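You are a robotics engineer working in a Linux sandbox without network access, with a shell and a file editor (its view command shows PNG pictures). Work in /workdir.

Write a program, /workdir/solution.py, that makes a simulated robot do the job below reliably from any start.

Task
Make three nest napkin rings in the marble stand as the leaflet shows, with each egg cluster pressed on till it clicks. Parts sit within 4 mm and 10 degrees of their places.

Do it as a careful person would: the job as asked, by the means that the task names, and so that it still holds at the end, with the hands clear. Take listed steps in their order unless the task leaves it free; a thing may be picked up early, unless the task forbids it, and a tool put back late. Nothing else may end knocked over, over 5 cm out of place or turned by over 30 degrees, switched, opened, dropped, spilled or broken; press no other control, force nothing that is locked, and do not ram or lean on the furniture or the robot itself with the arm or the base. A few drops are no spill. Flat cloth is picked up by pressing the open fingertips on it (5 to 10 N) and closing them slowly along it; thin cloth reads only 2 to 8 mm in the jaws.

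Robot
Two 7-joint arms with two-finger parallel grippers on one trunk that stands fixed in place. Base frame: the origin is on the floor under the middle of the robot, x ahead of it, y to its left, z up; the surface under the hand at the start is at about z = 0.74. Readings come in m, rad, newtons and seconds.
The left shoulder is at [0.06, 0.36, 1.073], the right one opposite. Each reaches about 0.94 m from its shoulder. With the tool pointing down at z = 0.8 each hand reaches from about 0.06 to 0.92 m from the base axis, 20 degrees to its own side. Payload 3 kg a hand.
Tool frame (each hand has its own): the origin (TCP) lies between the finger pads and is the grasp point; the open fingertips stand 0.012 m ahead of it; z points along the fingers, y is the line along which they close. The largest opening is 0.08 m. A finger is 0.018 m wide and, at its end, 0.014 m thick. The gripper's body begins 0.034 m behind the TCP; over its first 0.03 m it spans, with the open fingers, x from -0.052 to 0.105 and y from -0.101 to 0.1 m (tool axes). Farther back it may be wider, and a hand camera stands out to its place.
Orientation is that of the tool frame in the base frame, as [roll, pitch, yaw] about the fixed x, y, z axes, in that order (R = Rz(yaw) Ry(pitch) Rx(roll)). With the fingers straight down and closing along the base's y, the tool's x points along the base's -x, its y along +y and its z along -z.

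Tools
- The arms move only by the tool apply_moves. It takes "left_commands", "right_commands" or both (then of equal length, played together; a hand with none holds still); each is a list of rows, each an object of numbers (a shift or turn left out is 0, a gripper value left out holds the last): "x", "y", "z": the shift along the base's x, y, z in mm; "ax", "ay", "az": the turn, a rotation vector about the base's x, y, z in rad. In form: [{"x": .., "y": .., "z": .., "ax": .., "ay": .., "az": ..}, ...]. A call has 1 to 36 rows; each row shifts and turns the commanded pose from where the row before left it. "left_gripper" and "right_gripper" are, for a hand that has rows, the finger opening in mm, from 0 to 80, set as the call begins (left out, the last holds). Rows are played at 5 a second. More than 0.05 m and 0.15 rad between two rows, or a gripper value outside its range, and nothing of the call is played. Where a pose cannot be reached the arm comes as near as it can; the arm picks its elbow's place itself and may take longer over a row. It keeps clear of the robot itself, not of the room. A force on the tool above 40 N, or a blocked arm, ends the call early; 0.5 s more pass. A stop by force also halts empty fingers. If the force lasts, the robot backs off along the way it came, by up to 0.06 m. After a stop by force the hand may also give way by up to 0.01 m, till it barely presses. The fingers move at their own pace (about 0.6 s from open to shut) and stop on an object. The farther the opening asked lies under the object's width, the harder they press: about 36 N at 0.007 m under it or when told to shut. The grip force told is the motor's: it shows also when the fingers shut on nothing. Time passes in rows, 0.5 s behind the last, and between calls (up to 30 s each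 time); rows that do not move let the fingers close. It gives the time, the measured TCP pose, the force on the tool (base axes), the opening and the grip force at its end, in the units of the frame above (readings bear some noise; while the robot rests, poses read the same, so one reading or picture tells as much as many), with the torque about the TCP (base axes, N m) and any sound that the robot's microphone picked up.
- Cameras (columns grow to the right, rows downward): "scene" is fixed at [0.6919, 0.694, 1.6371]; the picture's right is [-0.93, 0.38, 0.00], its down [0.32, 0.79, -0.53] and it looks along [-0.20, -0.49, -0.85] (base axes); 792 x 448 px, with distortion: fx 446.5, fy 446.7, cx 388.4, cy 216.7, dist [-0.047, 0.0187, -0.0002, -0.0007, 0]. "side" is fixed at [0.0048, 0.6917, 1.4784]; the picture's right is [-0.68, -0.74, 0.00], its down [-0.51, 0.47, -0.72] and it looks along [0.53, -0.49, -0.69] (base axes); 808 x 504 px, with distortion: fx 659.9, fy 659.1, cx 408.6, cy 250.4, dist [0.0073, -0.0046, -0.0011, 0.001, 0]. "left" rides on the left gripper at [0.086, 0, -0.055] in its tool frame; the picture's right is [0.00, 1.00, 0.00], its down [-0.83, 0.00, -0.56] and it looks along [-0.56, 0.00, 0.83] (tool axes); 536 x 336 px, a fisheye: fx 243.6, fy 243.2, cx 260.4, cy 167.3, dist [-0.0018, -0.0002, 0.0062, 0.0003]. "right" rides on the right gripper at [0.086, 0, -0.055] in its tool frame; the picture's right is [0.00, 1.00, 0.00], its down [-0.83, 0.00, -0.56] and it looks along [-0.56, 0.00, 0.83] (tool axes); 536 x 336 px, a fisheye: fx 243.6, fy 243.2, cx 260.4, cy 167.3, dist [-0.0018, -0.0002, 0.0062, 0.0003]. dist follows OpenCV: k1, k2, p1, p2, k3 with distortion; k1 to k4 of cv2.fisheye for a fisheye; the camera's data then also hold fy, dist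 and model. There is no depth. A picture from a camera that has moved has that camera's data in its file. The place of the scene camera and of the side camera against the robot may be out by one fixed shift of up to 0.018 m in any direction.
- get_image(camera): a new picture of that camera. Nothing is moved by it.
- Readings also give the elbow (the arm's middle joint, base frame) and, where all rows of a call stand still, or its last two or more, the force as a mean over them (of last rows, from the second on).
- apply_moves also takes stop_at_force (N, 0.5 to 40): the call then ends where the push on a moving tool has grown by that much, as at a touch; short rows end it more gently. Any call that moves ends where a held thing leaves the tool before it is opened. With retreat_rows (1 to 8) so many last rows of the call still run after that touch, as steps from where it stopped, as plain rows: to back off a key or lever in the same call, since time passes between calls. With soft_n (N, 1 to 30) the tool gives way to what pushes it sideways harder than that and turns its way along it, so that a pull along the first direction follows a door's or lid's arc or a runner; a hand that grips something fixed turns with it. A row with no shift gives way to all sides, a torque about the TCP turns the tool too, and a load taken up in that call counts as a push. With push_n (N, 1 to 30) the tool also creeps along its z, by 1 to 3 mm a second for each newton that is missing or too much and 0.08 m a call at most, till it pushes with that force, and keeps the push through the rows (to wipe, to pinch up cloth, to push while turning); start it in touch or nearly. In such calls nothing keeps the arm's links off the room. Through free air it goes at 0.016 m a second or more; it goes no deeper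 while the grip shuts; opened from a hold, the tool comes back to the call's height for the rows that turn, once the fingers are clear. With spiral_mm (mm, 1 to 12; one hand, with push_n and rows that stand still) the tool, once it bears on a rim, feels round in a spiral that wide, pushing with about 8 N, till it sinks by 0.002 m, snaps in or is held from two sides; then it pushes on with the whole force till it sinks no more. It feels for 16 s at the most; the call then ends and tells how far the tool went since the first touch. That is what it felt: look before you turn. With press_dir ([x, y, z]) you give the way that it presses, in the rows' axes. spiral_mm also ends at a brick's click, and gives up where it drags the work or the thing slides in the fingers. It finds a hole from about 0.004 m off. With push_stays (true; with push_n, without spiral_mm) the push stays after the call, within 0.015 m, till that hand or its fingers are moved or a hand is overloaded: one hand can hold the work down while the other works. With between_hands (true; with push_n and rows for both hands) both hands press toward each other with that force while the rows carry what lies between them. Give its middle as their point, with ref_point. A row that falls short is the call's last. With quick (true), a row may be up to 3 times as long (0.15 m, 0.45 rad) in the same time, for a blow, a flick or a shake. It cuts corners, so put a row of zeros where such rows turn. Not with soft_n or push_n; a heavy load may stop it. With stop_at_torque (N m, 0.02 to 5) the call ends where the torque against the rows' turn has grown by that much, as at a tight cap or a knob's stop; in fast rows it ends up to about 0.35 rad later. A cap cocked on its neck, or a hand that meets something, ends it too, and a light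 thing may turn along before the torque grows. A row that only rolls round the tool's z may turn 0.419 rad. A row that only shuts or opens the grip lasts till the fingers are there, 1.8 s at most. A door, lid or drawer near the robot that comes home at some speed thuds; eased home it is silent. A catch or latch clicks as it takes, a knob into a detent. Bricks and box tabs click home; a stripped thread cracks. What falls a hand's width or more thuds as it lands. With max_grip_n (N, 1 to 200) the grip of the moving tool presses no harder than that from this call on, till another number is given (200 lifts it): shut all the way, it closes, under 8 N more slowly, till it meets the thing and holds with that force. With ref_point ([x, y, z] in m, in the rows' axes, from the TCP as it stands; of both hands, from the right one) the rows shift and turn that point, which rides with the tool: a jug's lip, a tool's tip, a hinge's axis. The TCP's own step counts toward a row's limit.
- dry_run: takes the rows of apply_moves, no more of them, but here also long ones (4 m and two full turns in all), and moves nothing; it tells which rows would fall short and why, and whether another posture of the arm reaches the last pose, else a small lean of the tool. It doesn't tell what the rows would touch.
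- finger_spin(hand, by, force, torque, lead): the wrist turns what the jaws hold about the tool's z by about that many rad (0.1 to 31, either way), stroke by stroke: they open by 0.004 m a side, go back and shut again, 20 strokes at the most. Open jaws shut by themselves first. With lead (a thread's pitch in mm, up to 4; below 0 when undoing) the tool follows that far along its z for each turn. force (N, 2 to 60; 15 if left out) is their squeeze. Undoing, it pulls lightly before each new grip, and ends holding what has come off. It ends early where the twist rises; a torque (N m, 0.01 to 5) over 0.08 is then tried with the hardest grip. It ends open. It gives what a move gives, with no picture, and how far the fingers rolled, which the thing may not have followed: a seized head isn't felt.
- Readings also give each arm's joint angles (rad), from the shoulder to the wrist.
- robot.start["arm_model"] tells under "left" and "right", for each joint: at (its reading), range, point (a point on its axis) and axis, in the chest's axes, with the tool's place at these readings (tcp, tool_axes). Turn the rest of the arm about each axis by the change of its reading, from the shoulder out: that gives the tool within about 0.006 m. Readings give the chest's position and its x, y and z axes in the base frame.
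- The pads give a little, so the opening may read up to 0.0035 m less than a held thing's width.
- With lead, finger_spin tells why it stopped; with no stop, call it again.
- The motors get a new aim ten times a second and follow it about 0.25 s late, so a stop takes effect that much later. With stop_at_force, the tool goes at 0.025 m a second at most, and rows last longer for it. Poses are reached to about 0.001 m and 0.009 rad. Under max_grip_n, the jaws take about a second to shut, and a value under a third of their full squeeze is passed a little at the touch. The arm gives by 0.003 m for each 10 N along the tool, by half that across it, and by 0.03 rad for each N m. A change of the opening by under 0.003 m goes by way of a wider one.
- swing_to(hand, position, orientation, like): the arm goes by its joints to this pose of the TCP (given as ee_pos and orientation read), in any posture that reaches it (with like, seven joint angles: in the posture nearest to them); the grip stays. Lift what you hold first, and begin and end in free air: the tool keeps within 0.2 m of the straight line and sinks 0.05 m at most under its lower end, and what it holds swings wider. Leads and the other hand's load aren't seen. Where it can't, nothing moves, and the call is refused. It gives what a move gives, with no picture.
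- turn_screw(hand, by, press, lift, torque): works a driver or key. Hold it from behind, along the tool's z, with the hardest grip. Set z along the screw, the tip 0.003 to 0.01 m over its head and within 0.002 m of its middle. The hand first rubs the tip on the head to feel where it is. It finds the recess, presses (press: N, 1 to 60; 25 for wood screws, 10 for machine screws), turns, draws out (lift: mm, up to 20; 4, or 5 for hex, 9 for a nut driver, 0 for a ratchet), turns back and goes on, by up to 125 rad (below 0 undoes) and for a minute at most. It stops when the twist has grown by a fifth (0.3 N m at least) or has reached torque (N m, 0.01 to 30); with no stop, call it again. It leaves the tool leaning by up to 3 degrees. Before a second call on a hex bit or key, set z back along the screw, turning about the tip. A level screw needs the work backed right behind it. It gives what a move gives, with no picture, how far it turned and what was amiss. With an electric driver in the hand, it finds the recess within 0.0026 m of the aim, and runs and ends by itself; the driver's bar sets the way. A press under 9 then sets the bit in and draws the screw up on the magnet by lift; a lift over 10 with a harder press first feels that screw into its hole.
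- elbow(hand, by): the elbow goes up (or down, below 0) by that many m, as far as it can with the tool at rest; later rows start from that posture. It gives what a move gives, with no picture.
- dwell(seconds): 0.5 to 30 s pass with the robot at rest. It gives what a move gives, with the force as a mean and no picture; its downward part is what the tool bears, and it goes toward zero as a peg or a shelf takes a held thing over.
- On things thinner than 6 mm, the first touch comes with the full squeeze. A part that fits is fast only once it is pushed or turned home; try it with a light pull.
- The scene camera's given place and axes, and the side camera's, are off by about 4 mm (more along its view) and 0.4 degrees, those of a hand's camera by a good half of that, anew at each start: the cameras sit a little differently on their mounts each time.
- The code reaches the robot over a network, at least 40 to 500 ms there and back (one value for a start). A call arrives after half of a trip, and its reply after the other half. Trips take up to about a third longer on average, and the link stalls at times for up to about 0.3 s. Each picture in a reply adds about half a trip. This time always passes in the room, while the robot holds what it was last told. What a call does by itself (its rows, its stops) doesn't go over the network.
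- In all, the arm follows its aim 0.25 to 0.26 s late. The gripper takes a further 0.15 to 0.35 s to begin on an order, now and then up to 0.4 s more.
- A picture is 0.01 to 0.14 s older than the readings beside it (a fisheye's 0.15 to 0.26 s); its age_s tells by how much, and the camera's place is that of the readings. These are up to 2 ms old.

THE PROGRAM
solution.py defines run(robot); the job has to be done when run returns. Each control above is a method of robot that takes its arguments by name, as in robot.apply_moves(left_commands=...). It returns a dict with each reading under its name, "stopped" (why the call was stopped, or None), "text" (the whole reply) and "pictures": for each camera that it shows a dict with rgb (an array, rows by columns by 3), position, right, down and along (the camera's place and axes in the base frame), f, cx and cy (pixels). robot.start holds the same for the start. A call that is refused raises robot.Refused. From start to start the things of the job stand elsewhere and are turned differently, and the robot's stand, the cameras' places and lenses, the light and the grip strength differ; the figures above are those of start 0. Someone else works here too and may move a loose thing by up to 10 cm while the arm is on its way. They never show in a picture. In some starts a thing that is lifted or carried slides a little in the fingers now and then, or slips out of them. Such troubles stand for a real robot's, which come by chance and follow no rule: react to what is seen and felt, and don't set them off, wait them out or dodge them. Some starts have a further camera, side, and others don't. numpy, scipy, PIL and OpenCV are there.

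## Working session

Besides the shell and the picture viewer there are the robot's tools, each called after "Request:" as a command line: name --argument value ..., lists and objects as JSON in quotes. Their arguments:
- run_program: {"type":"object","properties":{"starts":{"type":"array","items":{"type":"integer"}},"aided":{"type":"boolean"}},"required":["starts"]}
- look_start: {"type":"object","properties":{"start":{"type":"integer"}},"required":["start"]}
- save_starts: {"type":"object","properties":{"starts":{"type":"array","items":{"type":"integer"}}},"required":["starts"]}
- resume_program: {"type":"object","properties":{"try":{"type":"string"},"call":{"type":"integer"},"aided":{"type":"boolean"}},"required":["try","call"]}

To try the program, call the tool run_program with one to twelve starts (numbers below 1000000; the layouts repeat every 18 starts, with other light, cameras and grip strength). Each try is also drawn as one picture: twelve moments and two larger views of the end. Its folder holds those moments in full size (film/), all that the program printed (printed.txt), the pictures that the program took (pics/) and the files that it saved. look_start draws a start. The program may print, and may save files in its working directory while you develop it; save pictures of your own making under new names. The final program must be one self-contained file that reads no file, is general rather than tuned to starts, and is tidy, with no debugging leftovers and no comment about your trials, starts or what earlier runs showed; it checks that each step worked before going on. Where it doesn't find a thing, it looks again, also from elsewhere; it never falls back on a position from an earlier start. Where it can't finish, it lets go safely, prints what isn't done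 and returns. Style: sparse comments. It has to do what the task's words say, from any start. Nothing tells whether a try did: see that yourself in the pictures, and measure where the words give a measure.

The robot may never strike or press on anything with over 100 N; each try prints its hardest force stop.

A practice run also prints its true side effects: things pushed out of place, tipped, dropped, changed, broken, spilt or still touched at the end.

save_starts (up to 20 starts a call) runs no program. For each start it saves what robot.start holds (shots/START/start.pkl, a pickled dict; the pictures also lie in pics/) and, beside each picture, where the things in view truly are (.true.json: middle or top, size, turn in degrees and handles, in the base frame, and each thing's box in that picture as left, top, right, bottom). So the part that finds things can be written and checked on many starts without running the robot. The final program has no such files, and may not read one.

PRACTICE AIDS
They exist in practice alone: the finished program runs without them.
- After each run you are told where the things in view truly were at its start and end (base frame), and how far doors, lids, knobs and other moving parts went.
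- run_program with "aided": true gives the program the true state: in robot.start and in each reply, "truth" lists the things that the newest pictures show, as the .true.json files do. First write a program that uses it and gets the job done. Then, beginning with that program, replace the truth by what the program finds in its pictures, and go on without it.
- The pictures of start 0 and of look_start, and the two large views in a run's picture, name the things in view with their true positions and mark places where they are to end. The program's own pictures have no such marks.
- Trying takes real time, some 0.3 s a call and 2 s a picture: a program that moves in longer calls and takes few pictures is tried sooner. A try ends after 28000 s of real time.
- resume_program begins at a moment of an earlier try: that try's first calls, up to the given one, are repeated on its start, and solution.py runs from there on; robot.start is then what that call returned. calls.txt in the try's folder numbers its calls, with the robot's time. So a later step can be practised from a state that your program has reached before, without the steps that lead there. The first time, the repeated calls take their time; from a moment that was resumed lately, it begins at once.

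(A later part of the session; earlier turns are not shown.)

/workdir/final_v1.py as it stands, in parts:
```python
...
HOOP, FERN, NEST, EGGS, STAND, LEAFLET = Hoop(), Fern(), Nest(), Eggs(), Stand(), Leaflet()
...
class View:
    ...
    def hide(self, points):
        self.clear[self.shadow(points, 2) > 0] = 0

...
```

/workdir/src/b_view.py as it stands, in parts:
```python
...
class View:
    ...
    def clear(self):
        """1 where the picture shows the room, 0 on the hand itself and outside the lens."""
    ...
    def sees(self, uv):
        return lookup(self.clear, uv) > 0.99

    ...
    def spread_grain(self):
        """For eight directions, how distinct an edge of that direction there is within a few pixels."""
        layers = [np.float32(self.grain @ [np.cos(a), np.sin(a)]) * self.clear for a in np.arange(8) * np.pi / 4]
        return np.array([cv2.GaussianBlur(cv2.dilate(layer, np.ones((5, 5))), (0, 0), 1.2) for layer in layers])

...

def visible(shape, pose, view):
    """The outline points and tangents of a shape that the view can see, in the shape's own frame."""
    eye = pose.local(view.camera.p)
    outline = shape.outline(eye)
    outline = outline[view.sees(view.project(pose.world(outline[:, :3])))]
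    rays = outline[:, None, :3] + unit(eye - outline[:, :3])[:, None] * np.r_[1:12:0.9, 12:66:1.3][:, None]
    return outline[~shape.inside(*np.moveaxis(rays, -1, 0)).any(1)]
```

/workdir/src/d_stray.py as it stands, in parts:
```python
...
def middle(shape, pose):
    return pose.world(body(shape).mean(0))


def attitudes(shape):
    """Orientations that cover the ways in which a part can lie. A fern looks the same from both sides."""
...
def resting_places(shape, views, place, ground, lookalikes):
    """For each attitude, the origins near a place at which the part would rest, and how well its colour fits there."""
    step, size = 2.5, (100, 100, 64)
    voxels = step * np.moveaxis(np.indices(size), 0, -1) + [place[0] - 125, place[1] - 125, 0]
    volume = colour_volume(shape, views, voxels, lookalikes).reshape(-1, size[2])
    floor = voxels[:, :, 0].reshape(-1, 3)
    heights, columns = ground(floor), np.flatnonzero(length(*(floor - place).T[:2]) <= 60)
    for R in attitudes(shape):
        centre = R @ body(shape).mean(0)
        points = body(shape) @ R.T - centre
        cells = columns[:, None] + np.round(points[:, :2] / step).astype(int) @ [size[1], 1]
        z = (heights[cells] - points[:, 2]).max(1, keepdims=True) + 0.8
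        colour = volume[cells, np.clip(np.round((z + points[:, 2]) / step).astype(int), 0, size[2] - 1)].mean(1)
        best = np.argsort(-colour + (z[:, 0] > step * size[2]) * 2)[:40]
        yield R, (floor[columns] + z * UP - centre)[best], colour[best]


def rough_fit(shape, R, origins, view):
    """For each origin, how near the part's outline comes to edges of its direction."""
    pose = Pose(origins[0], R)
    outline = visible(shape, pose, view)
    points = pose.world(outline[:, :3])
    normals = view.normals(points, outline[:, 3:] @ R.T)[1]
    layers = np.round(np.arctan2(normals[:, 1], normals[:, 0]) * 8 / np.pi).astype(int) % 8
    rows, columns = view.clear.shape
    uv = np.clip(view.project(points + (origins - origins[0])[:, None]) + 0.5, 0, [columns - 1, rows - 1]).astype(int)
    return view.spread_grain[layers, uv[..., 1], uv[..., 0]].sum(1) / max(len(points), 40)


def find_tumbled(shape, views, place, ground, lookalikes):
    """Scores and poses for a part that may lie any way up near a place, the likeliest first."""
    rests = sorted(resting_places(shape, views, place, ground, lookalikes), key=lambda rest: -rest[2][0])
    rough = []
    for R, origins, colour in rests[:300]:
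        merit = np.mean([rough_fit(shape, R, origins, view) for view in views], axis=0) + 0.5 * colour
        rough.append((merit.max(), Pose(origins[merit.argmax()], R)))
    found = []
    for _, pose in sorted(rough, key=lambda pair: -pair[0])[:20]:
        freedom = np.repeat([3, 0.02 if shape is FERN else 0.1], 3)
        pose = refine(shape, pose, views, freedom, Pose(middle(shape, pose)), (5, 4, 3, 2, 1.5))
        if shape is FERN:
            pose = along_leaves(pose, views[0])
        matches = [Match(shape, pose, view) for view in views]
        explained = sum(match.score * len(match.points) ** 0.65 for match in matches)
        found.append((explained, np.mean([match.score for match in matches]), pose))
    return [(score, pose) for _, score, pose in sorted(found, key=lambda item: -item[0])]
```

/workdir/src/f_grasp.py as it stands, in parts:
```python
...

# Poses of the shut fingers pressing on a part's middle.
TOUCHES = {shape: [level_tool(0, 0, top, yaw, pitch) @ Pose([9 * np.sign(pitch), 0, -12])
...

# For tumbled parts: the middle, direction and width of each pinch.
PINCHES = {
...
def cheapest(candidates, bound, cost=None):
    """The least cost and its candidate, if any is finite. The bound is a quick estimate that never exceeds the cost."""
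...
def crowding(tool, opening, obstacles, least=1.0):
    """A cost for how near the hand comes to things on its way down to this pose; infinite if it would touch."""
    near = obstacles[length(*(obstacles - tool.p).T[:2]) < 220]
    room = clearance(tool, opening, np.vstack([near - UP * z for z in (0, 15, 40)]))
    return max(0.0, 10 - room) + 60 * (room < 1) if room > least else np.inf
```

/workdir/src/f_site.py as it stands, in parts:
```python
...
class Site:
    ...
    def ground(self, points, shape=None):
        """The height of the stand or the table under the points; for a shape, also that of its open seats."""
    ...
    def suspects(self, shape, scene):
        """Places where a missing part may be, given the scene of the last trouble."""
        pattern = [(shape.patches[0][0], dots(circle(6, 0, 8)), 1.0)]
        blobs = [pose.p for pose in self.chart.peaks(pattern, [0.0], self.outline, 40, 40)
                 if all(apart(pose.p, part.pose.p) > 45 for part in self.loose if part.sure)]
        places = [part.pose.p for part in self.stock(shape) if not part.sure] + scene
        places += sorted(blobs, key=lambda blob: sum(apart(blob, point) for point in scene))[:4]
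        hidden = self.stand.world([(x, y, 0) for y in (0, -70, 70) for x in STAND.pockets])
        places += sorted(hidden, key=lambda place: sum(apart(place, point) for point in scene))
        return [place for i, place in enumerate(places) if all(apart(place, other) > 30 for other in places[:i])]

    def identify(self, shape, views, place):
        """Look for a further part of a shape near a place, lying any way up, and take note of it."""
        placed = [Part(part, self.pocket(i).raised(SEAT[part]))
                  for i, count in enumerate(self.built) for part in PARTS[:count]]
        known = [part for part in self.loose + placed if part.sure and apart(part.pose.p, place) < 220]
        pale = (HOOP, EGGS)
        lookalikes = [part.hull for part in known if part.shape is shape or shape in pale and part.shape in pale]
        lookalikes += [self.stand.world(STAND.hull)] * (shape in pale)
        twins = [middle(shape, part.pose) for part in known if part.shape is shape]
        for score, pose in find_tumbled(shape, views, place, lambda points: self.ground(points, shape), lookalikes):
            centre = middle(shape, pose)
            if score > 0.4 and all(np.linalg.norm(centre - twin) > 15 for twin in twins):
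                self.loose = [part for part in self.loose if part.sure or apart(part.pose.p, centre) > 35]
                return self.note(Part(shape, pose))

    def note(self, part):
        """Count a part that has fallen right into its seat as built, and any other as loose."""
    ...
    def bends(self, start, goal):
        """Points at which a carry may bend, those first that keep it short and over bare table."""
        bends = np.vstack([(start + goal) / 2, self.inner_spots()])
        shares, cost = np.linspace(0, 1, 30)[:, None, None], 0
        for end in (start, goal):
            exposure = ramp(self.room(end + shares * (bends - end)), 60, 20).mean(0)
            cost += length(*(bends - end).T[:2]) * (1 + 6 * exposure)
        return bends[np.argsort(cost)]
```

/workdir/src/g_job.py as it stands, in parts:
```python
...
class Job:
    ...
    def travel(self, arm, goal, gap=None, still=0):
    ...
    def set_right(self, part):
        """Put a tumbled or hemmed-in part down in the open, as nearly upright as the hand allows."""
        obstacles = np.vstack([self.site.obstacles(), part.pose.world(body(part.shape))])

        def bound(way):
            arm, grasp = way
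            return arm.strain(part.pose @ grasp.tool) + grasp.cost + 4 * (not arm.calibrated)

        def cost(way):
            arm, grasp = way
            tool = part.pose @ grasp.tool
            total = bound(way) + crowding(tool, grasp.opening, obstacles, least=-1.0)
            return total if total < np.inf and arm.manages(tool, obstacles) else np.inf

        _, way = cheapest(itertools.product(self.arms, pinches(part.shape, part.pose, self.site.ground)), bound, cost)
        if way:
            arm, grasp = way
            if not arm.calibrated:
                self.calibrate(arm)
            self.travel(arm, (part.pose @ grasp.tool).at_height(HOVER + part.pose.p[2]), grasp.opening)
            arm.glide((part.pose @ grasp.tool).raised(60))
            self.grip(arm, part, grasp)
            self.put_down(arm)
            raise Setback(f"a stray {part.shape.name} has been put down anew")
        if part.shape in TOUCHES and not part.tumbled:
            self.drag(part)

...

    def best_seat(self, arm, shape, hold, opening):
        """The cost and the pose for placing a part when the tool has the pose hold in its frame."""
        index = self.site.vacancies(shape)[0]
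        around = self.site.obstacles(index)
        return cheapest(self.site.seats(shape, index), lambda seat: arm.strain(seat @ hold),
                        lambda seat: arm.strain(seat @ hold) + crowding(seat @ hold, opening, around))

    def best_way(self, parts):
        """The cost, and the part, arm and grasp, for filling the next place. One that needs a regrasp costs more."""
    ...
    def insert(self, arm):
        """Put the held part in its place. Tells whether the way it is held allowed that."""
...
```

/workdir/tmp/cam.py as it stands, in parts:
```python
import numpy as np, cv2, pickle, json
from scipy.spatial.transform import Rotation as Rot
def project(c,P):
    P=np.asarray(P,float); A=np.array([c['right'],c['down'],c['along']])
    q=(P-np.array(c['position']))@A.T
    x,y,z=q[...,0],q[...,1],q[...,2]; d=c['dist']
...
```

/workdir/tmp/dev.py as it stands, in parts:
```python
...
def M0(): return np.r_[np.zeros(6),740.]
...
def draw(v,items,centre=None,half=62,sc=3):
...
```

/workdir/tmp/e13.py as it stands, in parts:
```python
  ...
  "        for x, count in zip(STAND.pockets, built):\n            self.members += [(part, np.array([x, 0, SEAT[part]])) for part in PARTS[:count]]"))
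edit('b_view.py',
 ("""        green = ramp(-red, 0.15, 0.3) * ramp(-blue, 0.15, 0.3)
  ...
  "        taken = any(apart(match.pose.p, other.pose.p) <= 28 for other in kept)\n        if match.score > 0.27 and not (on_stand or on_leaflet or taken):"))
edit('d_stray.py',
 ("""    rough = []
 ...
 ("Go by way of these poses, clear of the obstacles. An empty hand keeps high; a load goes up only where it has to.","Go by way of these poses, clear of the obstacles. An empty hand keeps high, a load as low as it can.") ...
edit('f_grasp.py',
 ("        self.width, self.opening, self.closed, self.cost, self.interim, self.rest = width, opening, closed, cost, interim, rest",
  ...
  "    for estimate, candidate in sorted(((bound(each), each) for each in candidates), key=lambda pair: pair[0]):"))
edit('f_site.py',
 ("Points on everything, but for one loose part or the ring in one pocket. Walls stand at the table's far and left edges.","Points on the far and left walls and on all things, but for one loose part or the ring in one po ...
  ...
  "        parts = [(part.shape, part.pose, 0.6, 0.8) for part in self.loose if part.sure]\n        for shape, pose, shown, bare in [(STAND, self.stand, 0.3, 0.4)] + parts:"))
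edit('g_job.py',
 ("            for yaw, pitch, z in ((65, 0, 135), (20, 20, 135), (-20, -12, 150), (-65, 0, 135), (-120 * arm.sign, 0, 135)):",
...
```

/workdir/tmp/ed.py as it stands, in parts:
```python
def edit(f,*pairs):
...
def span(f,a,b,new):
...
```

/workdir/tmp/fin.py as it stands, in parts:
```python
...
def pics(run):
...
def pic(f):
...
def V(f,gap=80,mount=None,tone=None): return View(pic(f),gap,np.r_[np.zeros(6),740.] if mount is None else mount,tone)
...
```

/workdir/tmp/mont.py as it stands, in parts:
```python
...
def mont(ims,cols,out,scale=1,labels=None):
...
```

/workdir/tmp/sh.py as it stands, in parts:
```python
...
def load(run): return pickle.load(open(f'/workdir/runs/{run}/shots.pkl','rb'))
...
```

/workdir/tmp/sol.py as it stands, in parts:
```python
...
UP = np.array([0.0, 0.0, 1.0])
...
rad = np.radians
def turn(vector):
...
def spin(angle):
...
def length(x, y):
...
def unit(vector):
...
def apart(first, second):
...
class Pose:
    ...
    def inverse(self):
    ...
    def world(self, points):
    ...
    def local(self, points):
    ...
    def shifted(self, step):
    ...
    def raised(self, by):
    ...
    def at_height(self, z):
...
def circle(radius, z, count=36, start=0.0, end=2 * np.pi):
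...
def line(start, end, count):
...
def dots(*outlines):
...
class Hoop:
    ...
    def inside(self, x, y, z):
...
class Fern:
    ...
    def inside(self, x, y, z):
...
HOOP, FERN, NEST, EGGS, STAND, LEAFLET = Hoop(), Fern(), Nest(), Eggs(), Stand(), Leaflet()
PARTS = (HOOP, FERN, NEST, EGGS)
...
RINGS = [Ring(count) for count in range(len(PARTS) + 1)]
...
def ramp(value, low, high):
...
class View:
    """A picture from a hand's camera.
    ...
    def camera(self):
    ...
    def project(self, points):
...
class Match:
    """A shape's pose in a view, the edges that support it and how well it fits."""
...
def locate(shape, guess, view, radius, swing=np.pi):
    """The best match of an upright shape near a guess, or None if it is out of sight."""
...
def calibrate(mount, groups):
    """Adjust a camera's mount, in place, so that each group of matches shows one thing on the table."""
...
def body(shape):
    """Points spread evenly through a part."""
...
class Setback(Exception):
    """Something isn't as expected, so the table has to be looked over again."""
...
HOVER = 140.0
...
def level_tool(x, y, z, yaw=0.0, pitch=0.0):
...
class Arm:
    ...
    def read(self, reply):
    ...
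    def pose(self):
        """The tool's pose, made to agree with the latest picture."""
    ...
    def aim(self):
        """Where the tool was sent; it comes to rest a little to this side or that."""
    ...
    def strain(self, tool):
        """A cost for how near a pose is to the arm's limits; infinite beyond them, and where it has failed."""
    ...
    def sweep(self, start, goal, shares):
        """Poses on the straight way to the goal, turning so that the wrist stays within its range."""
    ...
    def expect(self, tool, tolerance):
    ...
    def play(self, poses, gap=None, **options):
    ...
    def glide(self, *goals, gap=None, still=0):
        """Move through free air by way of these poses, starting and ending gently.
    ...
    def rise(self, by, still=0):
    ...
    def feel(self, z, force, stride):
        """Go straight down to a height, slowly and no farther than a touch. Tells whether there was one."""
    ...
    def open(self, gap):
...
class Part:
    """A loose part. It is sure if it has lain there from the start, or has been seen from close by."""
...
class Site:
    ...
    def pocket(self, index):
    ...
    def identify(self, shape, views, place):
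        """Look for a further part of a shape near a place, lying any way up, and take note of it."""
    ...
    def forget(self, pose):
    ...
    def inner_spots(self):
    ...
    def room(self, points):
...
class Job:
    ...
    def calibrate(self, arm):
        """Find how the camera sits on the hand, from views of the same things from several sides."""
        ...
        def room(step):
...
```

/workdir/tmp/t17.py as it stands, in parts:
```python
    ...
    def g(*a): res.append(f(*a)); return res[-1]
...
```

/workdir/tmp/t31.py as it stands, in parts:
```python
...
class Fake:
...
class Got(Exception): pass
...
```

View /workdir/tmp/a.png

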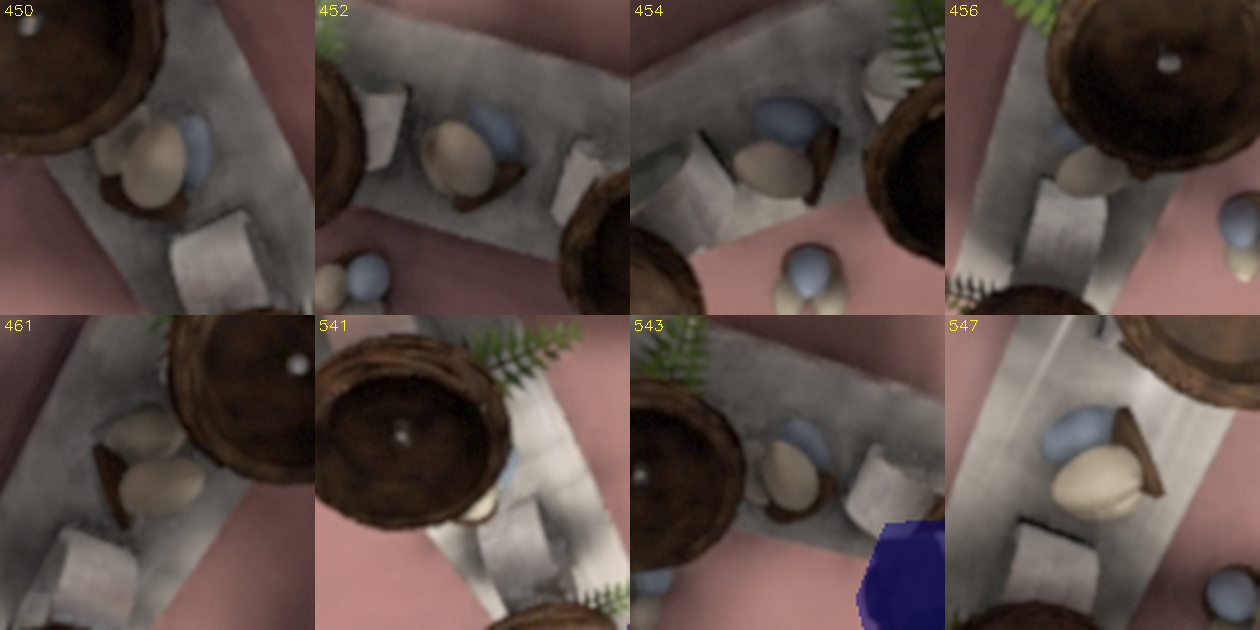

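```bash
cd /workdir/tmp; cat t17.py; cat st.py; cat > t44.py <<'E'
from fin import *
import time
P={n:(s,f) for n,s,f in pics('030_start75')}
site=Site(); site.stand=Pose([589,57,0],spin(rad(-87))); site.built=[4,3,3]
site.leaflet=Pose([906-96.5,64+3,0],spin(rad(-2)))
out={}
for side,sets in (('right',[(450,452,454,456,461),(503,506,508,510,514),(541,543,545,547,552)]),('left',[(521,525,528,531,534),(559,561,564,566,569)])):
    mount=M0(); tone=View(pic(f'/workdir/runs/030_start75/pics/000_{side}.json'),80,mount).table_tone
    Vs=[V(P[n][1],80,mount,tone) for s in sets for n in s]
    things=[(RINGS[c],site.pocket(i)) for i,c in enumerate(site.built)]
    for radius,swing in ((14,.1),(4,.02)):
        groups=[[m for m in (locate(sh,p,v,radius,swing) for v in Vs if np.linalg.norm(v.camera.p-p.p)<300) if m and m.good] for sh,p in things]
        groups=[g for g in groups if len(g)>2]; calibrate(mount,groups)
        things=[(g[0].shape,Pose(np.mean([m.pose.p for m in g],0),g[0].pose.R)) for g in groups]
    print(side,mount,[p.p for _,p in things])
    out[side]=(mount,tone,[[P[n][1] for n in s] for s in sets])
pickle.dump(out,open('c75.pkl','wb'))
E
python t44.py
```

```text
from st import *
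import time
from multiprocessing import Pool
D=[x for x in strays() if x[2]['last']-x[2]['first']>1]
C0={HOOP:[0,0,33],FERN:[0,0,4.3],NEST:[0,0,6.9],EGGS:[0,0,12.7]}
def mksite(i):
    run,S,d=D[i]; c=centre(d['truth']); site=Site(); site.stand=Pose(*d['stand']); site.built=list(d['built'])
    for t in S[d['first']]['truth']:
        if t['name'] in KIND and KIND[t['name']] in PARTS and np.linalg.norm(centre(t)-c)>8 and t['foot_top_z'][0]<0.745: site.loose.append(Part(*tpose(t)))
    return site,c
def one(i):
    run,S,d=D[i]; shape=SH[d['shape']]; V=[view(s) for s in S[d['first']:d['last']]][:5]; site,c=mksite(i)
    rng=np.random.default_rng(i); t0=time.time(); place=(c+rng.normal(size=3)*12)*[1,1,0]; res=[]
    f=sol.find_tumbled
    def g(*a): res.append(f(*a)); return res[-1]
    sol.find_tumbled=g
    n=len(site.loose); site.identify(shape,V,place); p=site.loose[0] if site.built==list(d['built']) and site.loose and not any(site.loose[0].pose.p is x for x in []) else None
    msg=f"{i} {d['tag']} | {res[0][0][0]:.2f} err {np.linalg.norm(res[0][0][1].world(C0[shape])-c):.0f} t{np.degrees(res[0][0][1].tilt):.0f} {'SEATED' if site.built!=list(d['built']) else ''} {time.time()-t0:.0f}s"
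    pose=res[0][0][1]
    # false positives: another shape at the same place, with the stray known
    other=PARTS[(PARTS.index(shape)+1+i%3)%4]; site2,_=mksite(i); site2.loose.append(Part(shape,pose)); n=len(site2.loose); site2.identify(other,V,place)
    if len(site2.loose)>n: q=site2.loose[0]; msg+=f" FALSE? {other.name} {[round(s,2) for s,p in res[1] if p.p is q.pose.p or apart(p.p,q.pose.p)<0.01]} near {[(t['name'],round(apart(centre(t),q.pose.p))) for t in S[d['first']]['truth'] if apart(centre(t),q.pose.p)<35]}"
    else: msg+=f" no {other.name[:4]} {max(s for s,p in res[1]):.2f}"
    sol.find_tumbled=f
    print(msg,flush=True); return pose.p,pose.R
if __name__=='__main__':
    R=Pool(2).map(one,range(len(D)),1); pickle.dump(R,open('strayposes.pkl','wb'))
from sh import *
def strays():
    out=[]
    for run in sorted(os.path.basename(os.path.dirname(f)) for f in glob.glob('/workdir/runs/01[6-9]*/shots.pkl')):
        S=load(run)
        out+=[(run,S,s['stray']) for s in S if 'stray' in s]
    return out
import os
def centre(t): return np.array(t['centre'])*1000-[0,0,740]
if __name__=='__main__':
    ims=[];lab=[]
    for i,(run,S,d) in enumerate(strays()):
        if d['last']<=d['first']: continue
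        v=view(S[d['first']]); ims.append(draw(v,[],centre=v.project(centre(d['truth'])),half=60,sc=1.6)); lab.append(f"{i} {d['tag'][0]} {d['tag'].split(',t')[1]}")
    mont(ims,8,'/workdir/tmp/a.png',1,lab); print(len(ims))
right [  0.24   0.56  -0.95  -0.24   0.44   0.23 740.61] [array([584.87, 155.84,   0.  ]), array([590.32,  56.67,   0.  ]), array([595.58, -43.88,   0.  ])]
left [ -0.75   0.71   2.24  -0.13  -0.03   0.54 741.38] [array([583.89, 156.32,   0.  ]), array([589.13,  56.92,   0.  ]), array([594.44, -44.  ,   0.  ])]
```

```bash
cd /workdir/tmp; cat > t45.py <<'E'
from fin import *
import time
out=pickle.load(open('c75.pkl','rb'))
def mk():
    site=Site(); site.stand=Pose([589.5,57,0],spin(rad(-87))); site.built=[4,3,3]
    site.leaflet=Pose([906-96.5,64+3,0],spin(rad(-2)))
    site.loose=[Part(EGGS,Pose([664,-21,0],spin(rad(-84))))]
    return site
f=sol.find_tumbled
ims=[];lab=[]
for side,k,place in (('right',0,(601,28,0)),('right',1,(589,57,0)),('right',2,(594,-43,0)),('left',0,(659,60,0))):
    mount,tone,sets=out[side]; Vs=[V(x,80,mount,tone) for x in sets[k]]; site=mk(); res=[]
    def g(*a): res.append(f(*a)); return res[-1]
    sol.find_tumbled=g; t0=time.time()
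    site.identify(EGGS,Vs,np.array(place,float))
    print(side,k,round(time.time()-t0),len(site.loose),[(round(s,2),p.world([0,0,12.7]).round(0).tolist(),round(np.degrees(p.tilt))) for s,p in res[0][:4]])
    near=[p for s,p in res[0] if np.linalg.norm(p.world([0,0,12.7])-[594,3,34])<8] or [res[0][0][1]]
    print('   ',[(round(m.edge,2),round(m.colour,2),len(m.points)) for m in (Match(EGGS,near[0],v) for v in Vs)])
    if k!=1 and side=='right':
        for v in Vs: ims.append(draw(v,[(EGGS,near[0])],centre=v.project(np.array([594,3,35.])),half=50,sc=2.4)); lab.append(side+str(k))
mont(ims,5,'/workdir/tmp/a.png',1,lab)
E
python t45.py
```

```text
right 0 5 1 [(np.float64(0.4), [593.0, 3.0, 35.0], 86), (np.float64(0.37), [591.0, 6.0, 36.0], 93), (np.float64(0.35), [595.0, 5.0, 36.0], 65), (np.float64(0.35), [587.0, 8.0, 40.0], 94)]
    [(0.4, 0.98, 97), (0.5, 1.0, 95), (0.58, 1.0, 96), (0.12, 1.0, 99), (0.4, 1.0, 91)]
right 1 5 1 [(np.float64(0.3), [597.0, 0.0, 36.0], 91), (np.float64(0.28), [588.0, 4.0, 37.0], 68), (np.float64(0.27), [592.0, 2.0, 36.0], 71), (np.float64(0.28), [587.0, 7.0, 39.0], 86)]
    [(0.35, 1.0, 95), (0.4, 1.0, 92), (0.36, 1.0, 91), (-0.01, 0.77, 93), (0.38, 1.0, 105)]
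right 2 5 1 [(np.float64(0.21), [588.0, 10.0, 39.0], 117), (np.float64(0.2), [587.0, 10.0, 40.0], 95), (np.float64(0.2), [586.0, 8.0, 39.0], 61), (np.float64(0.15), [589.0, 13.0, 41.0], 22)]
    [(0.04, 0.37, 96), (0.36, 1.0, 93), (0.44, 1.0, 92), (0.25, 1.0, 89), (0.07, 0.0, 78)]
left 0 5 1 [(np.float64(0.19), [610.0, 25.0, 36.0], 173), (np.float64(0.15), [611.0, 24.0, 35.0], 6), (np.float64(0.15), [611.0, 25.0, 40.0], 33), (np.float64(0.16), [610.0, 24.0, 38.0], 152)]
    [(0.2, 1.0, 80), (0.33, 1.0, 80), (-0.02, 0.04, 78), (-0.02, 0.6, 84), (0.43, 1.0, 87)]
```

View /workdir/tmp/a.png

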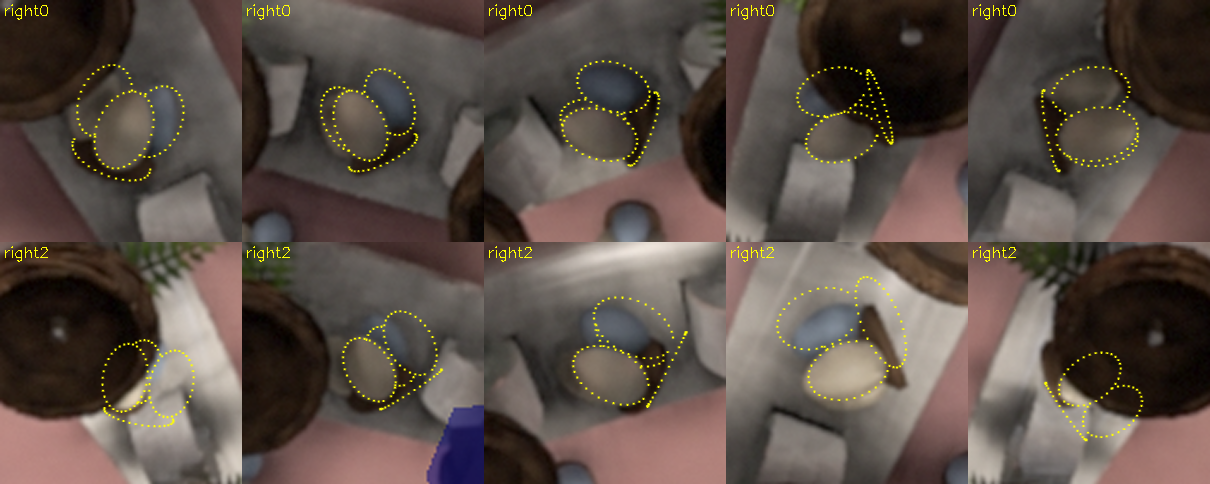

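```bash
cd /workdir/tmp; cat t31.py; cat t32.py; cat > t46.py <<'E'
from dev import *
def site_of(i):
    T=things(i); s=Site(); s.stand=[p for k,p in T if k is STAND][0]
    lf=[p for k,p in T if k is LEAFLET]; s.leaflet=lf[0] if lf else Pose([830,s.stand.p[1],0])
    s.outline=np.array([[290,-500],[1040,-500],[1040,720],[290,720.]]); s.loose=[Part(k,p) for k,p in T if k in PARTS]
    return s
def run(bends):
    D=[];L=[];O=[]
    for i in range(18):
        s=site_of(i)
        for shape in PARTS:
            for idx in range(3):
                ps=[p for p in s.loose if p.shape is shape]
                if not ps: continue
                p=ps[0]; s.loose.remove(p); a=p.pose.p; g=s.pocket(idx).p; b=bends(s,a,g)[0]
                pts=np.vstack([dots(line(a,b,int(apart(a,b))+1)),dots(line(b,g,int(apart(b,g))+1))])
                l=abs(s.stand.local(pts)); D.append([((l[:,0]<150+m)&(l[:,1]<32+m)).sum() for m in (8,38)]); L.append(len(pts))
                O.append(sum(length(*(pts-q.pose.p).T[:2]).__lt__(40).sum() for q in s.loose))
                s.built[idx]+=1
    print(np.mean(D,0),np.percentile(D,90,axis=0),np.mean(L),np.mean(O))
run(Site.bends)
for W in (10,20,40):
    def bends(self,start,goal):
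        bends = np.vstack([(start + goal) / 2, self.inner_spots()])
        shares, cost = np.linspace(0, 1, 30)[:, None, None], 0
        for end in (start, goal):
            way=end + shares * (bends - end)
            off=(abs(self.stand.local(way)[...,:2])-[150,32]).max(-1)
            exposure = (6*ramp(self.room(way), 60, 20)+W*ramp(off,45,10)).mean(0)
            cost += length(*(bends - end).T[:2]) * (1 + exposure)
        return bends[np.argsort(cost)]
    run(bends)
E
python t46.py
```

```text
from sh import *
from multiprocessing import Pool
import time
class Fake:
    start=pickle.load(open(glob.glob('/workdir/shots/*/start.pkl')[0],'rb'))
    def dry_run(s,**k): return {}
class Got(Exception): pass
def mk(seed):
    rng=np.random.default_rng(seed); n=seed%18; T=things(n); shape=PARTS[1+(seed//18)%3]; idx=int(rng.integers(3))
    job=Job(Fake()); site=job.site
    site.stand=[p for s,p in T if s is STAND][0]; site.leaflet=[p for s,p in T+[(LEAFLET,Pose([900,300,0]))] if s is LEAFLET][0]
    site.outline=np.array([[250,-500],[1080,-500],[1080,800],[250,800.]])
    k=PARTS.index(shape); site.built=[k+1 if i<idx else k for i in range(3)]
    site.loose=[Part(s,p) for s,p in T if s in PARTS[k+1:]]
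    while True:
        pose=site.pocket(idx)@Pose([rng.uniform(-60,60),rng.choice([-1,1])*rng.uniform(35,85),0],spin(rng.uniform(0,6.3)))
        h=pose.world(shape.hull); l=site.stand.local(h)
        if not ((abs(l[:,0])<150.5)&(abs(l[:,1])<32.5)).any() and all(cKDTree(p.hull[:,:2]).query(h[:,:2])[0].min()>6 and apart(p.pose.p,pose.p)>30 for p in site.loose) and site.leaflet.local(h)[:,0].max()<0: break
    part=Part(shape,pose); site.loose.insert(0,part)
    for a in job.arms: a.calibrated=True; a.glide=lambda *a,**k:0
    job.travel=lambda *a,**k:0
    return job,part
def one(seed):
    job,part=mk(seed)
    def grip(arm,part,g): raise Got(f'pinch w{g.width:.0f} cost {g.cost:.0f} tilt {180-np.degrees((part.pose@g.tool).tilt):.0f}')
    job.grip=grip
    c,way=job.best_way([part])
    if way: return part.shape.name,'plain',''
    try: job.set_right(part)
    except Got as e: return part.shape.name,'pinch',str(e)
    l=job.site.stand.inverse()@part.pose
    return part.shape.name,'none',f'{seed} {l.p[:2].round()} {np.degrees(l.yaw):.0f} {job.site.built}'
if __name__=='__main__':
    R=Pool(2).map(one,range(162),2)
    from collections import Counter
    print(sorted(Counter(r[:2] for r in R).items()))
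    for r in sorted(R):
        if r[1]!='plain': print(r)
from t31 import *
def two(seed):
    job,part=mk(seed); out=[]
    def tr(arm,t,g): raise Got(f'{arm.side} tilt {180-np.degrees(t.tilt):.0f}')
    job.travel=tr; t0=time.time()
    try: job.drag(part)
    except Got as e: return seed,str(e),round(time.time()-t0,1)
    return seed,None
print(*Pool(2).map(two,[109,110,111,118,120,122,124,3,58,63,65,67,70,9]),sep='\n')
[48.21 84.19] [ 59.  100.5] 320.5787037037037 1.5324074074074074
[43.3  76.02] [47. 85.] 332.537037037037 5.185185185185185
[41.91 73.88] [44.5 80. ] 338.462962962963 6.013888888888889
[40.97 72.49] [43. 75.] 345.27314814814815 8.398148148148149
```

```bash
cd /workdir; cp -r src src_v5; cd tmp; cat > e14.py <<'E'
from ed import *
edit('f_site.py',
("""            exposure = ramp(self.room(end + shares * (bends - end)), 60, 20).mean(0)
            cost += length(*(bends - end).T[:2]) * (1 + 6 * exposure)""",
"""            way = end + shares * (bends - end)
            off_stand = (abs(self.stand.local(way)[..., :2]) - [150, 32]).max(-1)
            exposure = 6 * ramp(self.room(way), 60, 20) + 10 * ramp(off_stand, 45, 10)
            cost += length(*(bends - end).T[:2]) * (1 + exposure.mean(0))"""),
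("""        hidden = self.stand.world([(x, y, 0) for y in (0, -70, 70) for x in STAND.pockets])""",
"""        hidden = self.stand.world([(x, 0, 0) for x in (-125, -50, 50, 125)]
                                  + [(x, y, 0) for y in (-70, 70) for x in STAND.pockets])"""),
("""        for score, pose in find_tumbled(shape, views, place, lambda points: self.ground(points, shape), lookalikes):
            centre = middle(shape, pose)
            if score > 0.4 and all(np.linalg.norm(centre - twin) > 15 for twin in twins):
                self.loose = [part for part in self.loose if part.sure or apart(part.pose.p, centre) > 35]
                return self.note(Part(shape, pose))
""",
"""        nests = [part.hull for part in placed if part.shape is NEST and apart(part.pose.p, place) < 120]
        for screens in [[]] + [nests] * bool(nests):  # The part may lie in a nest, or partly hidden below one.
            for view, screen in itertools.product(views, screens):
                view.hide(screen)
            for score, pose in find_tumbled(shape, views, place, lambda points: self.ground(points, shape), lookalikes):
                centre = middle(shape, pose)
                if score > 0.4 and all(np.linalg.norm(centre - twin) > 15 for twin in twins):
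                    self.loose = [part for part in self.loose if part.sure or apart(part.pose.p, centre) > 35]
                    return self.note(Part(shape, pose))
"""))
edit('d_stray.py',
("""        matches = [Match(shape, pose, view) for view in views]
        explained = sum(match.score * len(match.points) ** 0.65 for match in matches)
        found.append((explained, np.mean([match.score for match in matches]), pose))""",
"""        matches = [Match(shape, pose, view) for view in views]
        scores, counts = np.array([(match.score, len(match.points)) for match in matches]).T
        found.append((scores @ counts ** 0.65, scores @ counts / max(counts.sum(), 40 * len(views)), pose))"""))
E
python e14.py; sed -i 's/res\[0\]\[:4\]/res[-1][:3]/; s/for s,p in res\[0\] if/for s,p in res[-1] if/; s/or \[res\[0\]\[0\]\[1\]\]/or [res[-1][0][1]]/' t45.py; python t45.py
```

```text
right 0 9 1 [(np.float64(0.25), [596.0, -4.0, 41.0], 91), (np.float64(0.24), [596.0, -3.0, 38.0], 109), (np.float64(0.23), [595.0, -3.0, 38.0], 97)]
    [(0.36, 1.0, 52), (0.14, 1.0, 90), (0.25, 1.0, 92), (0.12, 0.83, 61), (0.4, 1.0, 60)]
right 1 8 1 [(np.float64(0.23), [590.0, -4.0, 40.0], 96), (np.float64(0.22), [590.0, -1.0, 38.0], 101), (np.float64(0.19), [591.0, -3.0, 38.0], 97)]
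    [(0.22, 1.0, 90), (0.36, 1.0, 89), (0.17, 1.0, 88), (0.36, 0.0, 35), (0.2, 1.0, 87)]
right 2 8 1 [(np.float64(0.34), [594.0, -4.0, 42.0], 60), (np.float64(0.37), [596.0, -2.0, 38.0], 89), (np.float64(0.29), [587.0, 2.0, 40.0], 117)]
    [(0.0, 0.0, 0), (0.49, 1.0, 55), (0.37, 1.0, 89), (0.3, 1.0, 88), (0.0, 0.0, 0)]
left 0 8 1 [(np.float64(0.02), [605.0, 33.0, 38.0], 119), (np.float64(0.01), [605.0, 55.0, 78.0], 152), (np.float64(0.01), [601.0, 52.0, 89.0], 54)]
    [(0.1, 1.0, 83), (0.09, 0.0, 56), (0.0, 0.0, 0), (-0.04, 0.56, 26), (-0.17, 0.09, 88)]
```

```bash
cd /workdir/tmp; cat > e15.py <<'E'
from ed import *
span('b_view.py','def visible(shape','', '''def exposed(shape, eye):
    """The outline points and tangents that a shape doesn't itself hide from the eye, in its own frame."""
    outline = shape.outline(eye)
    rays = outline[:, None, :3] + unit(eye - outline[:, :3])[:, None] * np.r_[1:12:0.9, 12:66:1.3][:, None]
    return outline[~shape.inside(*np.moveaxis(rays, -1, 0)).any(1)]


def visible(shape, pose, view):
    outline = exposed(shape, pose.local(view.camera.p))
    return outline[view.sees(view.project(pose.world(outline[:, :3])))]
''')
edit('d_stray.py',
("    outline = visible(shape, pose, view)\n","    outline = exposed(shape, pose.local(view.camera.p))\n"),
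("    return view.spread_grain[layers, uv[..., 1], uv[..., 0]].sum(1) / max(len(points), 40)",
 "    row, column = uv[..., 1], uv[..., 0]\n    return (view.spread_grain[layers, row, column] * view.clear[row, column]).mean(1)"),
("    for R in attitudes(shape):\n","    turns = list(attitudes(shape))\n    for R in turns:\n"),
("[:40]\n","[:max(40, 70000 // len(turns))]\n"))
edit('b_view.py',("np.float32(self.grain @ [np.cos(a), np.sin(a)]) * self.clear for","np.float32(self.grain @ [np.cos(a), np.sin(a)]) * self.clear for"))
E
python e15.py; python t45.py
```

```text
right 0 8 2 [(np.float64(0.45), [594.0, 4.0, 35.0], 93), (np.float64(0.45), [594.0, 4.0, 35.0], 92), (np.float64(0.43), [594.0, 4.0, 35.0], 98)]
    [(0.52, 0.93, 94), (0.54, 1.0, 94), (0.57, 1.0, 88), (0.15, 1.0, 92), (0.49, 1.0, 83)]
right 1 14 1 [(np.float64(0.39), [587.0, 9.0, 40.0], 93), (np.float64(0.35), [592.0, 2.0, 36.0], 74), (np.float64(0.35), [590.0, 5.0, 36.0], 87)]
    [(0.38, 1.0, 98), (0.42, 1.0, 97), (0.28, 1.0, 96), (0.14, 0.28, 10), (0.35, 1.0, 94)]
right 2 13 2 [(np.float64(0.58), [594.0, 4.0, 35.0], 94), (np.float64(0.57), [594.0, 4.0, 35.0], 92), (np.float64(0.48), [591.0, 6.0, 36.0], 96)]
    [(0.0, 0.0, 0), (0.53, 1.0, 81), (0.66, 1.0, 97), (0.64, 1.0, 103), (0.35, 0.0, 15)]
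left 0 13 1 [(np.float64(0.28), [610.0, 24.0, 36.0], 176), (np.float64(0.19), [611.0, 23.0, 35.0], 7), (np.float64(0.22), [610.0, 25.0, 37.0], 152)]
    [(0.23, 1.0, 78), (0.21, 1.0, 66), (-0.04, 0.0, 9), (0.23, 0.95, 41), (0.42, 1.0, 87)]
```

```bash
cd /workdir/tmp; sed -i "s/site.built=list(d\['built'\])$/site.built=list(d['built']); site.leaflet=([p for s,p in things(int(run.split('start')[1])) if s is LEAFLET]+[Pose([1100,0,0])])[0]/" t17.py; python - <<'E'
s=open('t17.py').read()
s=s.replace('''    msg=f"{i} {d['tag']} | {res[0][0][0]:.2f}''','''    res[:]=res[-1:]
    msg=f"{i} {d['tag']} | {res[0][0][0]:.2f}''').replace("for s,p in res[1] if","for s,p in res[-1] if").replace("max(s for s,p in res[1])","max(s for r in res[1:] for s,p in r)").replace("pickle.dump(R,open('strayposes.pkl','wb'))","pickle.dump(R,open('strayposes2.pkl','wb'))")
open('t17.py','w').write(s)
E
grep -n leaflet t17.py | cut -c1-80; nohup python t17.py > t17b.out 2>&1 &
sleep 570; cat /workdir/tmp/t17b.out | wc -l
```

```text
7:    run,S,d=D[i]; c=centre(d['truth']); site=Site(); site.stand=Pose(*d['stand
51
```

```bash
sleep 200; cd /workdir/tmp; pgrep -f t17.py; sort -n t17b.out | cut -c1-170
```

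```text
0 e:d40,h96,t93,y-78,z-10 | 0.67 err 2 t91  8s no hoop 0.21
1 e:d8,h99,t93,y-150,z-10 | 0.63 err 3 t91  8s no fern 0.00
2 e:d33,h90,t93,y-164,z-10 | 0.65 err 2 t90  7s no nest 0.03
3 f:d27,h102,t180,y-3,z0 | 0.67 err 1 t1  6s no nest 0.05
4 n:d38,h90,t180,y-105,z0 | 0.46 err 5 t163  7s no hoop 0.25
5 e:d25,h37,t1,y-30,z25 | 0.61 err 2 t2  7s no nest 0.39
6 e:d5,h78,t0,y12,z39 | 0.66 err 43 t2  7s no hoop 0.27
7 e:d3,h102,t0,y-125,z0 | 0.71 err 2 t2  7s no fern 0.10
8 f:d27,h89,t180,y42,z0 | 0.65 err 1 t1  6s no hoop 0.61
9 n:d3,h101,t0,y73,z0 | 0.50 err 1 t1  7s no egg  0.70
10 e:d48,h36,t94,y-64,z-2 | 0.67 err 2 t98  7s no fern 0.13
11 e:d21,h36,t11,y-22,z21 | 0.67 err 2 t9  7s FALSE? nest [np.float64(0.52)] near [('fern sprig', 26), ('twig nest', 2), ('fern sprig', 13)]
12 f:d29,h101,t0,y-1,z23 | 0.54 err 1 t1  7s no nest 0.05
13 n:d42,h82,t44,y-46,z-10 | 0.51 err 2 t44  7s no hoop 0.31
14 e:d42,h96,t93,y-0,z-10 | 0.64 err 1 t92  7s no nest 0.12
15 e:d25,h102,t93,y148,z-10 | 0.68 err 2 t91  7s no hoop 0.12
16 n:d58,h71,t0,y-70,z0 | 0.56 err 2 t1  7s no hoop 0.25
17 e:d57,h79,t0,y53,z0 | 0.70 err 2 t3  7s no nest 0.06
18 f:d27,h94,t180,y24,z23 | 0.54 err 1 t0  7s no nest 0.04
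19 n:d9,h95,t0,y-98,z0 | 0.60 err 1 t3  7s no hoop 0.19
20 e:d24,h96,t94,y-71,z-2 | 0.70 err 2 t93  6s no nest 0.16
21 e:d65,h73,t93,y-52,z-10 | 0.63 err 3 t92  7s no hoop 0.22
22 f:d53,h68,t0,y4,z0 | 0.71 err 1 t0  7s no egg  0.32
23 n:d63,h78,t0,y65,z0 | 0.55 err 0 t1  8s no fern 0.13
24 e:d63,h83,t0,y-1,z0 | 0.68 err 3 t1  7s no hoop 0.26
25 e:d17,h102,t0,y-135,z0 | 0.71 err 3 t1  7s no fern 0.00
26 n:d13,h92,t52,y-14,z11 | 0.59 err 1 t53  6s no fern 0.40
27 f:d27,h101,t0,y1,z23 | 0.66 err 1 t0  7s no nest 0.02
28 n:d43,h90,t0,y-32,z23 | 0.53 err 1 t1  7s no hoop 0.28
29 e:d67,h72,t0,y11,z0 | 0.65 err 3 t1  7s no nest 0.08
30 n:d59,h70,t0,y-68,z0 | 0.55 err 2 t3  6s no egg  0.30
31 e:d4,h101,t93,y-65,z-10 | 0.60 err 3 t91  7s no fern 0.15
32 f:d40,h90,t161,y58,z-5 | 0.58 err 1 t28  7s no hoop 0.23
33 n:d27,h90,t0,y-283,z0 | 0.61 err 1 t2  7s no egg  0.11
34 e:d8,h99,t33,y10,z69 | 0.75 err 3 t32  7s no fern 0.14
35 n:d5,h98,t180,y-70,z0 | 0.46 err 4 t169  7s no fern 0.00
36 e:d29,h88,t93,y-83,z-10 | 0.65 err 3 t101  6s no hoop 0.29
37 h:d48,h36,t90,y38,z11 | 0.65 err 1 t93  12s no nest 0.07
38 h:d73,h78,t90,y18,z34 | 0.72 err 0 t89  12s no egg  0.21
39 h:d63,h27,t75,y55,z19 | 0.72 err 0 t74  12s no fern 0.10
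40 h:d36,h36,t57,y48,z28 | 0.71 err 1 t56  11s no nest 0.02
41 h:d130,h12,t90,y68,z11 | 0.68 err 1 t92  12s no egg  0.20
42 h:d46,h35,t90,y-92,z11 | 0.58 err 0 t89  11s no fern 0.28
43 h:d52,h36,t74,y-52,z20 | 0.56 err 1 t73  11s no nest 0.04
44 h:d40,h36,t57,y-41,z28 | 0.78 err 1 t57  11s no egg  0.24
45 h:d40,h37,t75,y-51,z19 | 0.72 err 1 t75  11s no fern 0.11
46 h:d64,h30,t75,y54,z19 | 0.61 err 1 t75  11s no nest 0.03
47 h:d85,h17,t74,y-51,z20 | 0.60 err 1 t74  12s no egg  0.22
48 h:d40,h35,t35,y39,z34 | 0.58 err 2 t35  13s no fern 0.13
49 h:d126,h13,t90,y162,z11 | 0.66 err 1 t90  13s no nest 0.05
50 h:d194,h24,t90,y186,z11 | 0.66 err 0 t90  12s no egg  0.13
```

```bash
cd /workdir/tmp; cat > e16.py <<'E'
from ed import *
span('f_grasp.py',"# Poses of the shut fingers pressing","# For tumbled parts",'''# Poses of the shut fingers with their lowest edge at the origin.
TOUCHES = [level_tool(0, 0, 0, yaw, pitch) @ Pose([9 * np.sign(pitch), 0, -12])
           for yaw in rad(np.arange(0, 360, 15)) for pitch in rad([0, -15, 15, -30, 30, -42, 42])]

''')
span('g_job.py',"        if part.shape in TOUCHES and not part.tumbled:","    def best_seat",'''        self.nudge(part)

    def nudge(self, part):
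        """Work a part that no pinch can reach out into the open: the shut fingertips push it, or press on it and drag it."""
        obstacles, hull = self.site.obstacles(part), part.hull
        nearest = cKDTree(obstacles).query
        top, centre = hull[hull[:, 2] > hull[:, 2].max() - 1.5].mean(0), middle(part.shape, part.pose)

        def room(step):
            return np.prod([nearest(hull + share * step)[0].min() for share in (0.2, 0.5, 1)]) * (80 - step[0])

        def bound(way):
            arm, start, stroke, pressing = way
            return 5 * pressing + 10 * (np.pi - start.tilt) + arm.strain(start) + arm.strain(start.shifted(stroke))

        def cost(way):
            _, start, stroke, pressing = way
            around = obstacles if pressing else np.vstack([obstacles, hull])
            return bound(way) + crowding(start, 0, around) + sum(
                crowding(start.shifted(share * stroke), 0, obstacles) for share in (0.25, 0.5, 0.75, 1))

        for step in sorted(dots(circle(50, 0, 16)), key=room, reverse=True)[:6]:
            behind = centre + unit(step) * (((hull - centre) @ unit(step)).min() - 18)
            behind[2] = max(top[2] - 8, hull[:, 2].min() + 3)
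            strokes = [(behind, 1.3 * step, False)] + [(top, step, True)] * (part.shape in (FERN, EGGS))
            _, way = cheapest([(arm, touch.shifted(point), stroke, pressing) for point, stroke, pressing in strokes
                               for arm in self.arms if arm.calibrated for touch in TOUCHES], bound, cost)
            if way:
                self.site.forget(part.pose)
                self.stroke(*way)
                raise Setback(f"a stray {part.shape.name} has been moved into the open")

    def stroke(self, arm, start, step, pressing):
        self.travel(arm, start.at_height(HOVER + 20), 0)
        arm.glide(start.raised(60))
        arm.feel(start.p[2] - 4 * pressing, 3, 2.0)
        arm.expect(start, 5)
        start = arm.aim.raised(-2 * pressing)
        arm.play([arm.aim] + arm.sweep(start, start.shifted(step), np.linspace(0, 1, 16)), stop_at_force=12)
        arm.rise(55)

''')
E
python e16.py; cat > t47.py <<'E'
from t31 import *
from collections import Counter
SIDE=pickle.load(open('strayposes2.pkl','rb'))[0][1]
def mk2(seed,kind):
    rng=np.random.default_rng(seed); n=seed%18; T=things(n); idx=int(rng.integers(3))
    shape={'e':EGGS,'f':FERN,'n':NEST,'h':HOOP}[kind[0]]
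    job=Job(Fake()); site=job.site
    site.stand=[p for s,p in T if s is STAND][0]; site.leaflet=[p for s,p in T+[(LEAFLET,Pose([900,300,0]))] if s is LEAFLET][0]
    site.outline=np.array([[250,-500],[1080,-500],[1080,800],[250,800.]])
    k=PARTS.index(shape); site.built=[k+1 if i<idx else k for i in range(3)]
    site.loose=[Part(s,p) for s,p in T if s in PARTS[k+1:]]
    for _ in range(5000):
        R=spin(rng.uniform(0,6.3))@(np.eye(3) if kind[1]=='u' else SIDE if shape is EGGS else turn([np.pi/2,0,0]) if shape is HOOP else turn([np.pi,0,0]))
        h=shape.hull@R.T; top=kind[2]=='t'
        xy=[rng.uniform(-60,60),rng.uniform(-24,24) if top else rng.choice([-1,1])*rng.uniform(35,62)]
        p=site.pocket(idx).world([*xy,22*top])-(R@body(shape).mean(0))*[1,1,0]-UP*h[:,2].min()
        pose=Pose(p,R); h=pose.world(shape.hull); l=site.stand.local(h)
        if top:
            if abs(site.stand.local(middle(shape,pose))[0])>145: continue
            if any(((abs(l[:,0]-x)<25)&(abs(l[:,1])<12)).any() for x,c in zip(STAND.pockets,site.built) if c): continue
        elif ((abs(l[:,0])<150.5)&(abs(l[:,1])<32.5)).any(): continue
        if all(cKDTree(q.hull[:,:2]).query(h[:,:2])[0].min()>6 and apart(q.pose.p,pose.p)>30 for q in site.loose) and site.leaflet.local(h)[:,0].max()<0: break
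    part=Part(shape,pose); site.loose.insert(0,part)
    for a in job.arms: a.calibrated=True; a.glide=lambda *a,**k:0
    job.travel=lambda *a,**k:0
    return job,part
def one(a):
    seed,kind=a; job,part=mk2(seed,kind); t0=time.time(); l=job.site.stand.inverse()@part.pose
    def grip(arm,part,g): raise Got('pinch')
    def stroke(arm,start,step,pressing): raise Got('press' if pressing else 'push')
    job.grip=grip; job.stroke=stroke
    r='none'
    if not part.tumbled and job.best_way([part])[1]: r='plain'
    else:
        try: job.set_right(part)
        except Got as e: r=str(e)
    return kind,r,f'{seed} {middle(part.shape,l)[:2].round()} {job.site.built}',time.time()-t0
if __name__=='__main__':
    kinds=sys.argv[1].split(',')
    R=Pool(2).map(one,[(s,k) for k in kinds for s in range(int(sys.argv[2]))],2)
    for k in kinds:
        print(k,dict(Counter(r[1] for r in R if r[0]==k)),round(max(r[3] for r in R if r[0]==k)),[r[2] for r in R if r[0]==k and r[1]=='none'])
E
time timeout 570 python t47.py est,eut,fut,nut,esb,eub 18
```

```text
est {'press': 9, 'pinch': 9} 20 []
eut {'press': 12, 'pinch': 6} 33 []
fut {'pinch': 18} 4 []
nut {'pinch': 18} 15 []
esb {'pinch': 16, 'none': 2} 22 ['1 [-43.  61.] [4, 3, 3]', '17 [86. 52.] [4, 4, 3]']
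eub {'plain': 5, 'none': 2, 'pinch': 11} 24 ['1 [-43.  61.] [4, 3, 3]', '17 [86. 52.] [4, 4, 3]']
real	8m22.873s
user	16m11.289s
sys	0m1.554s
```

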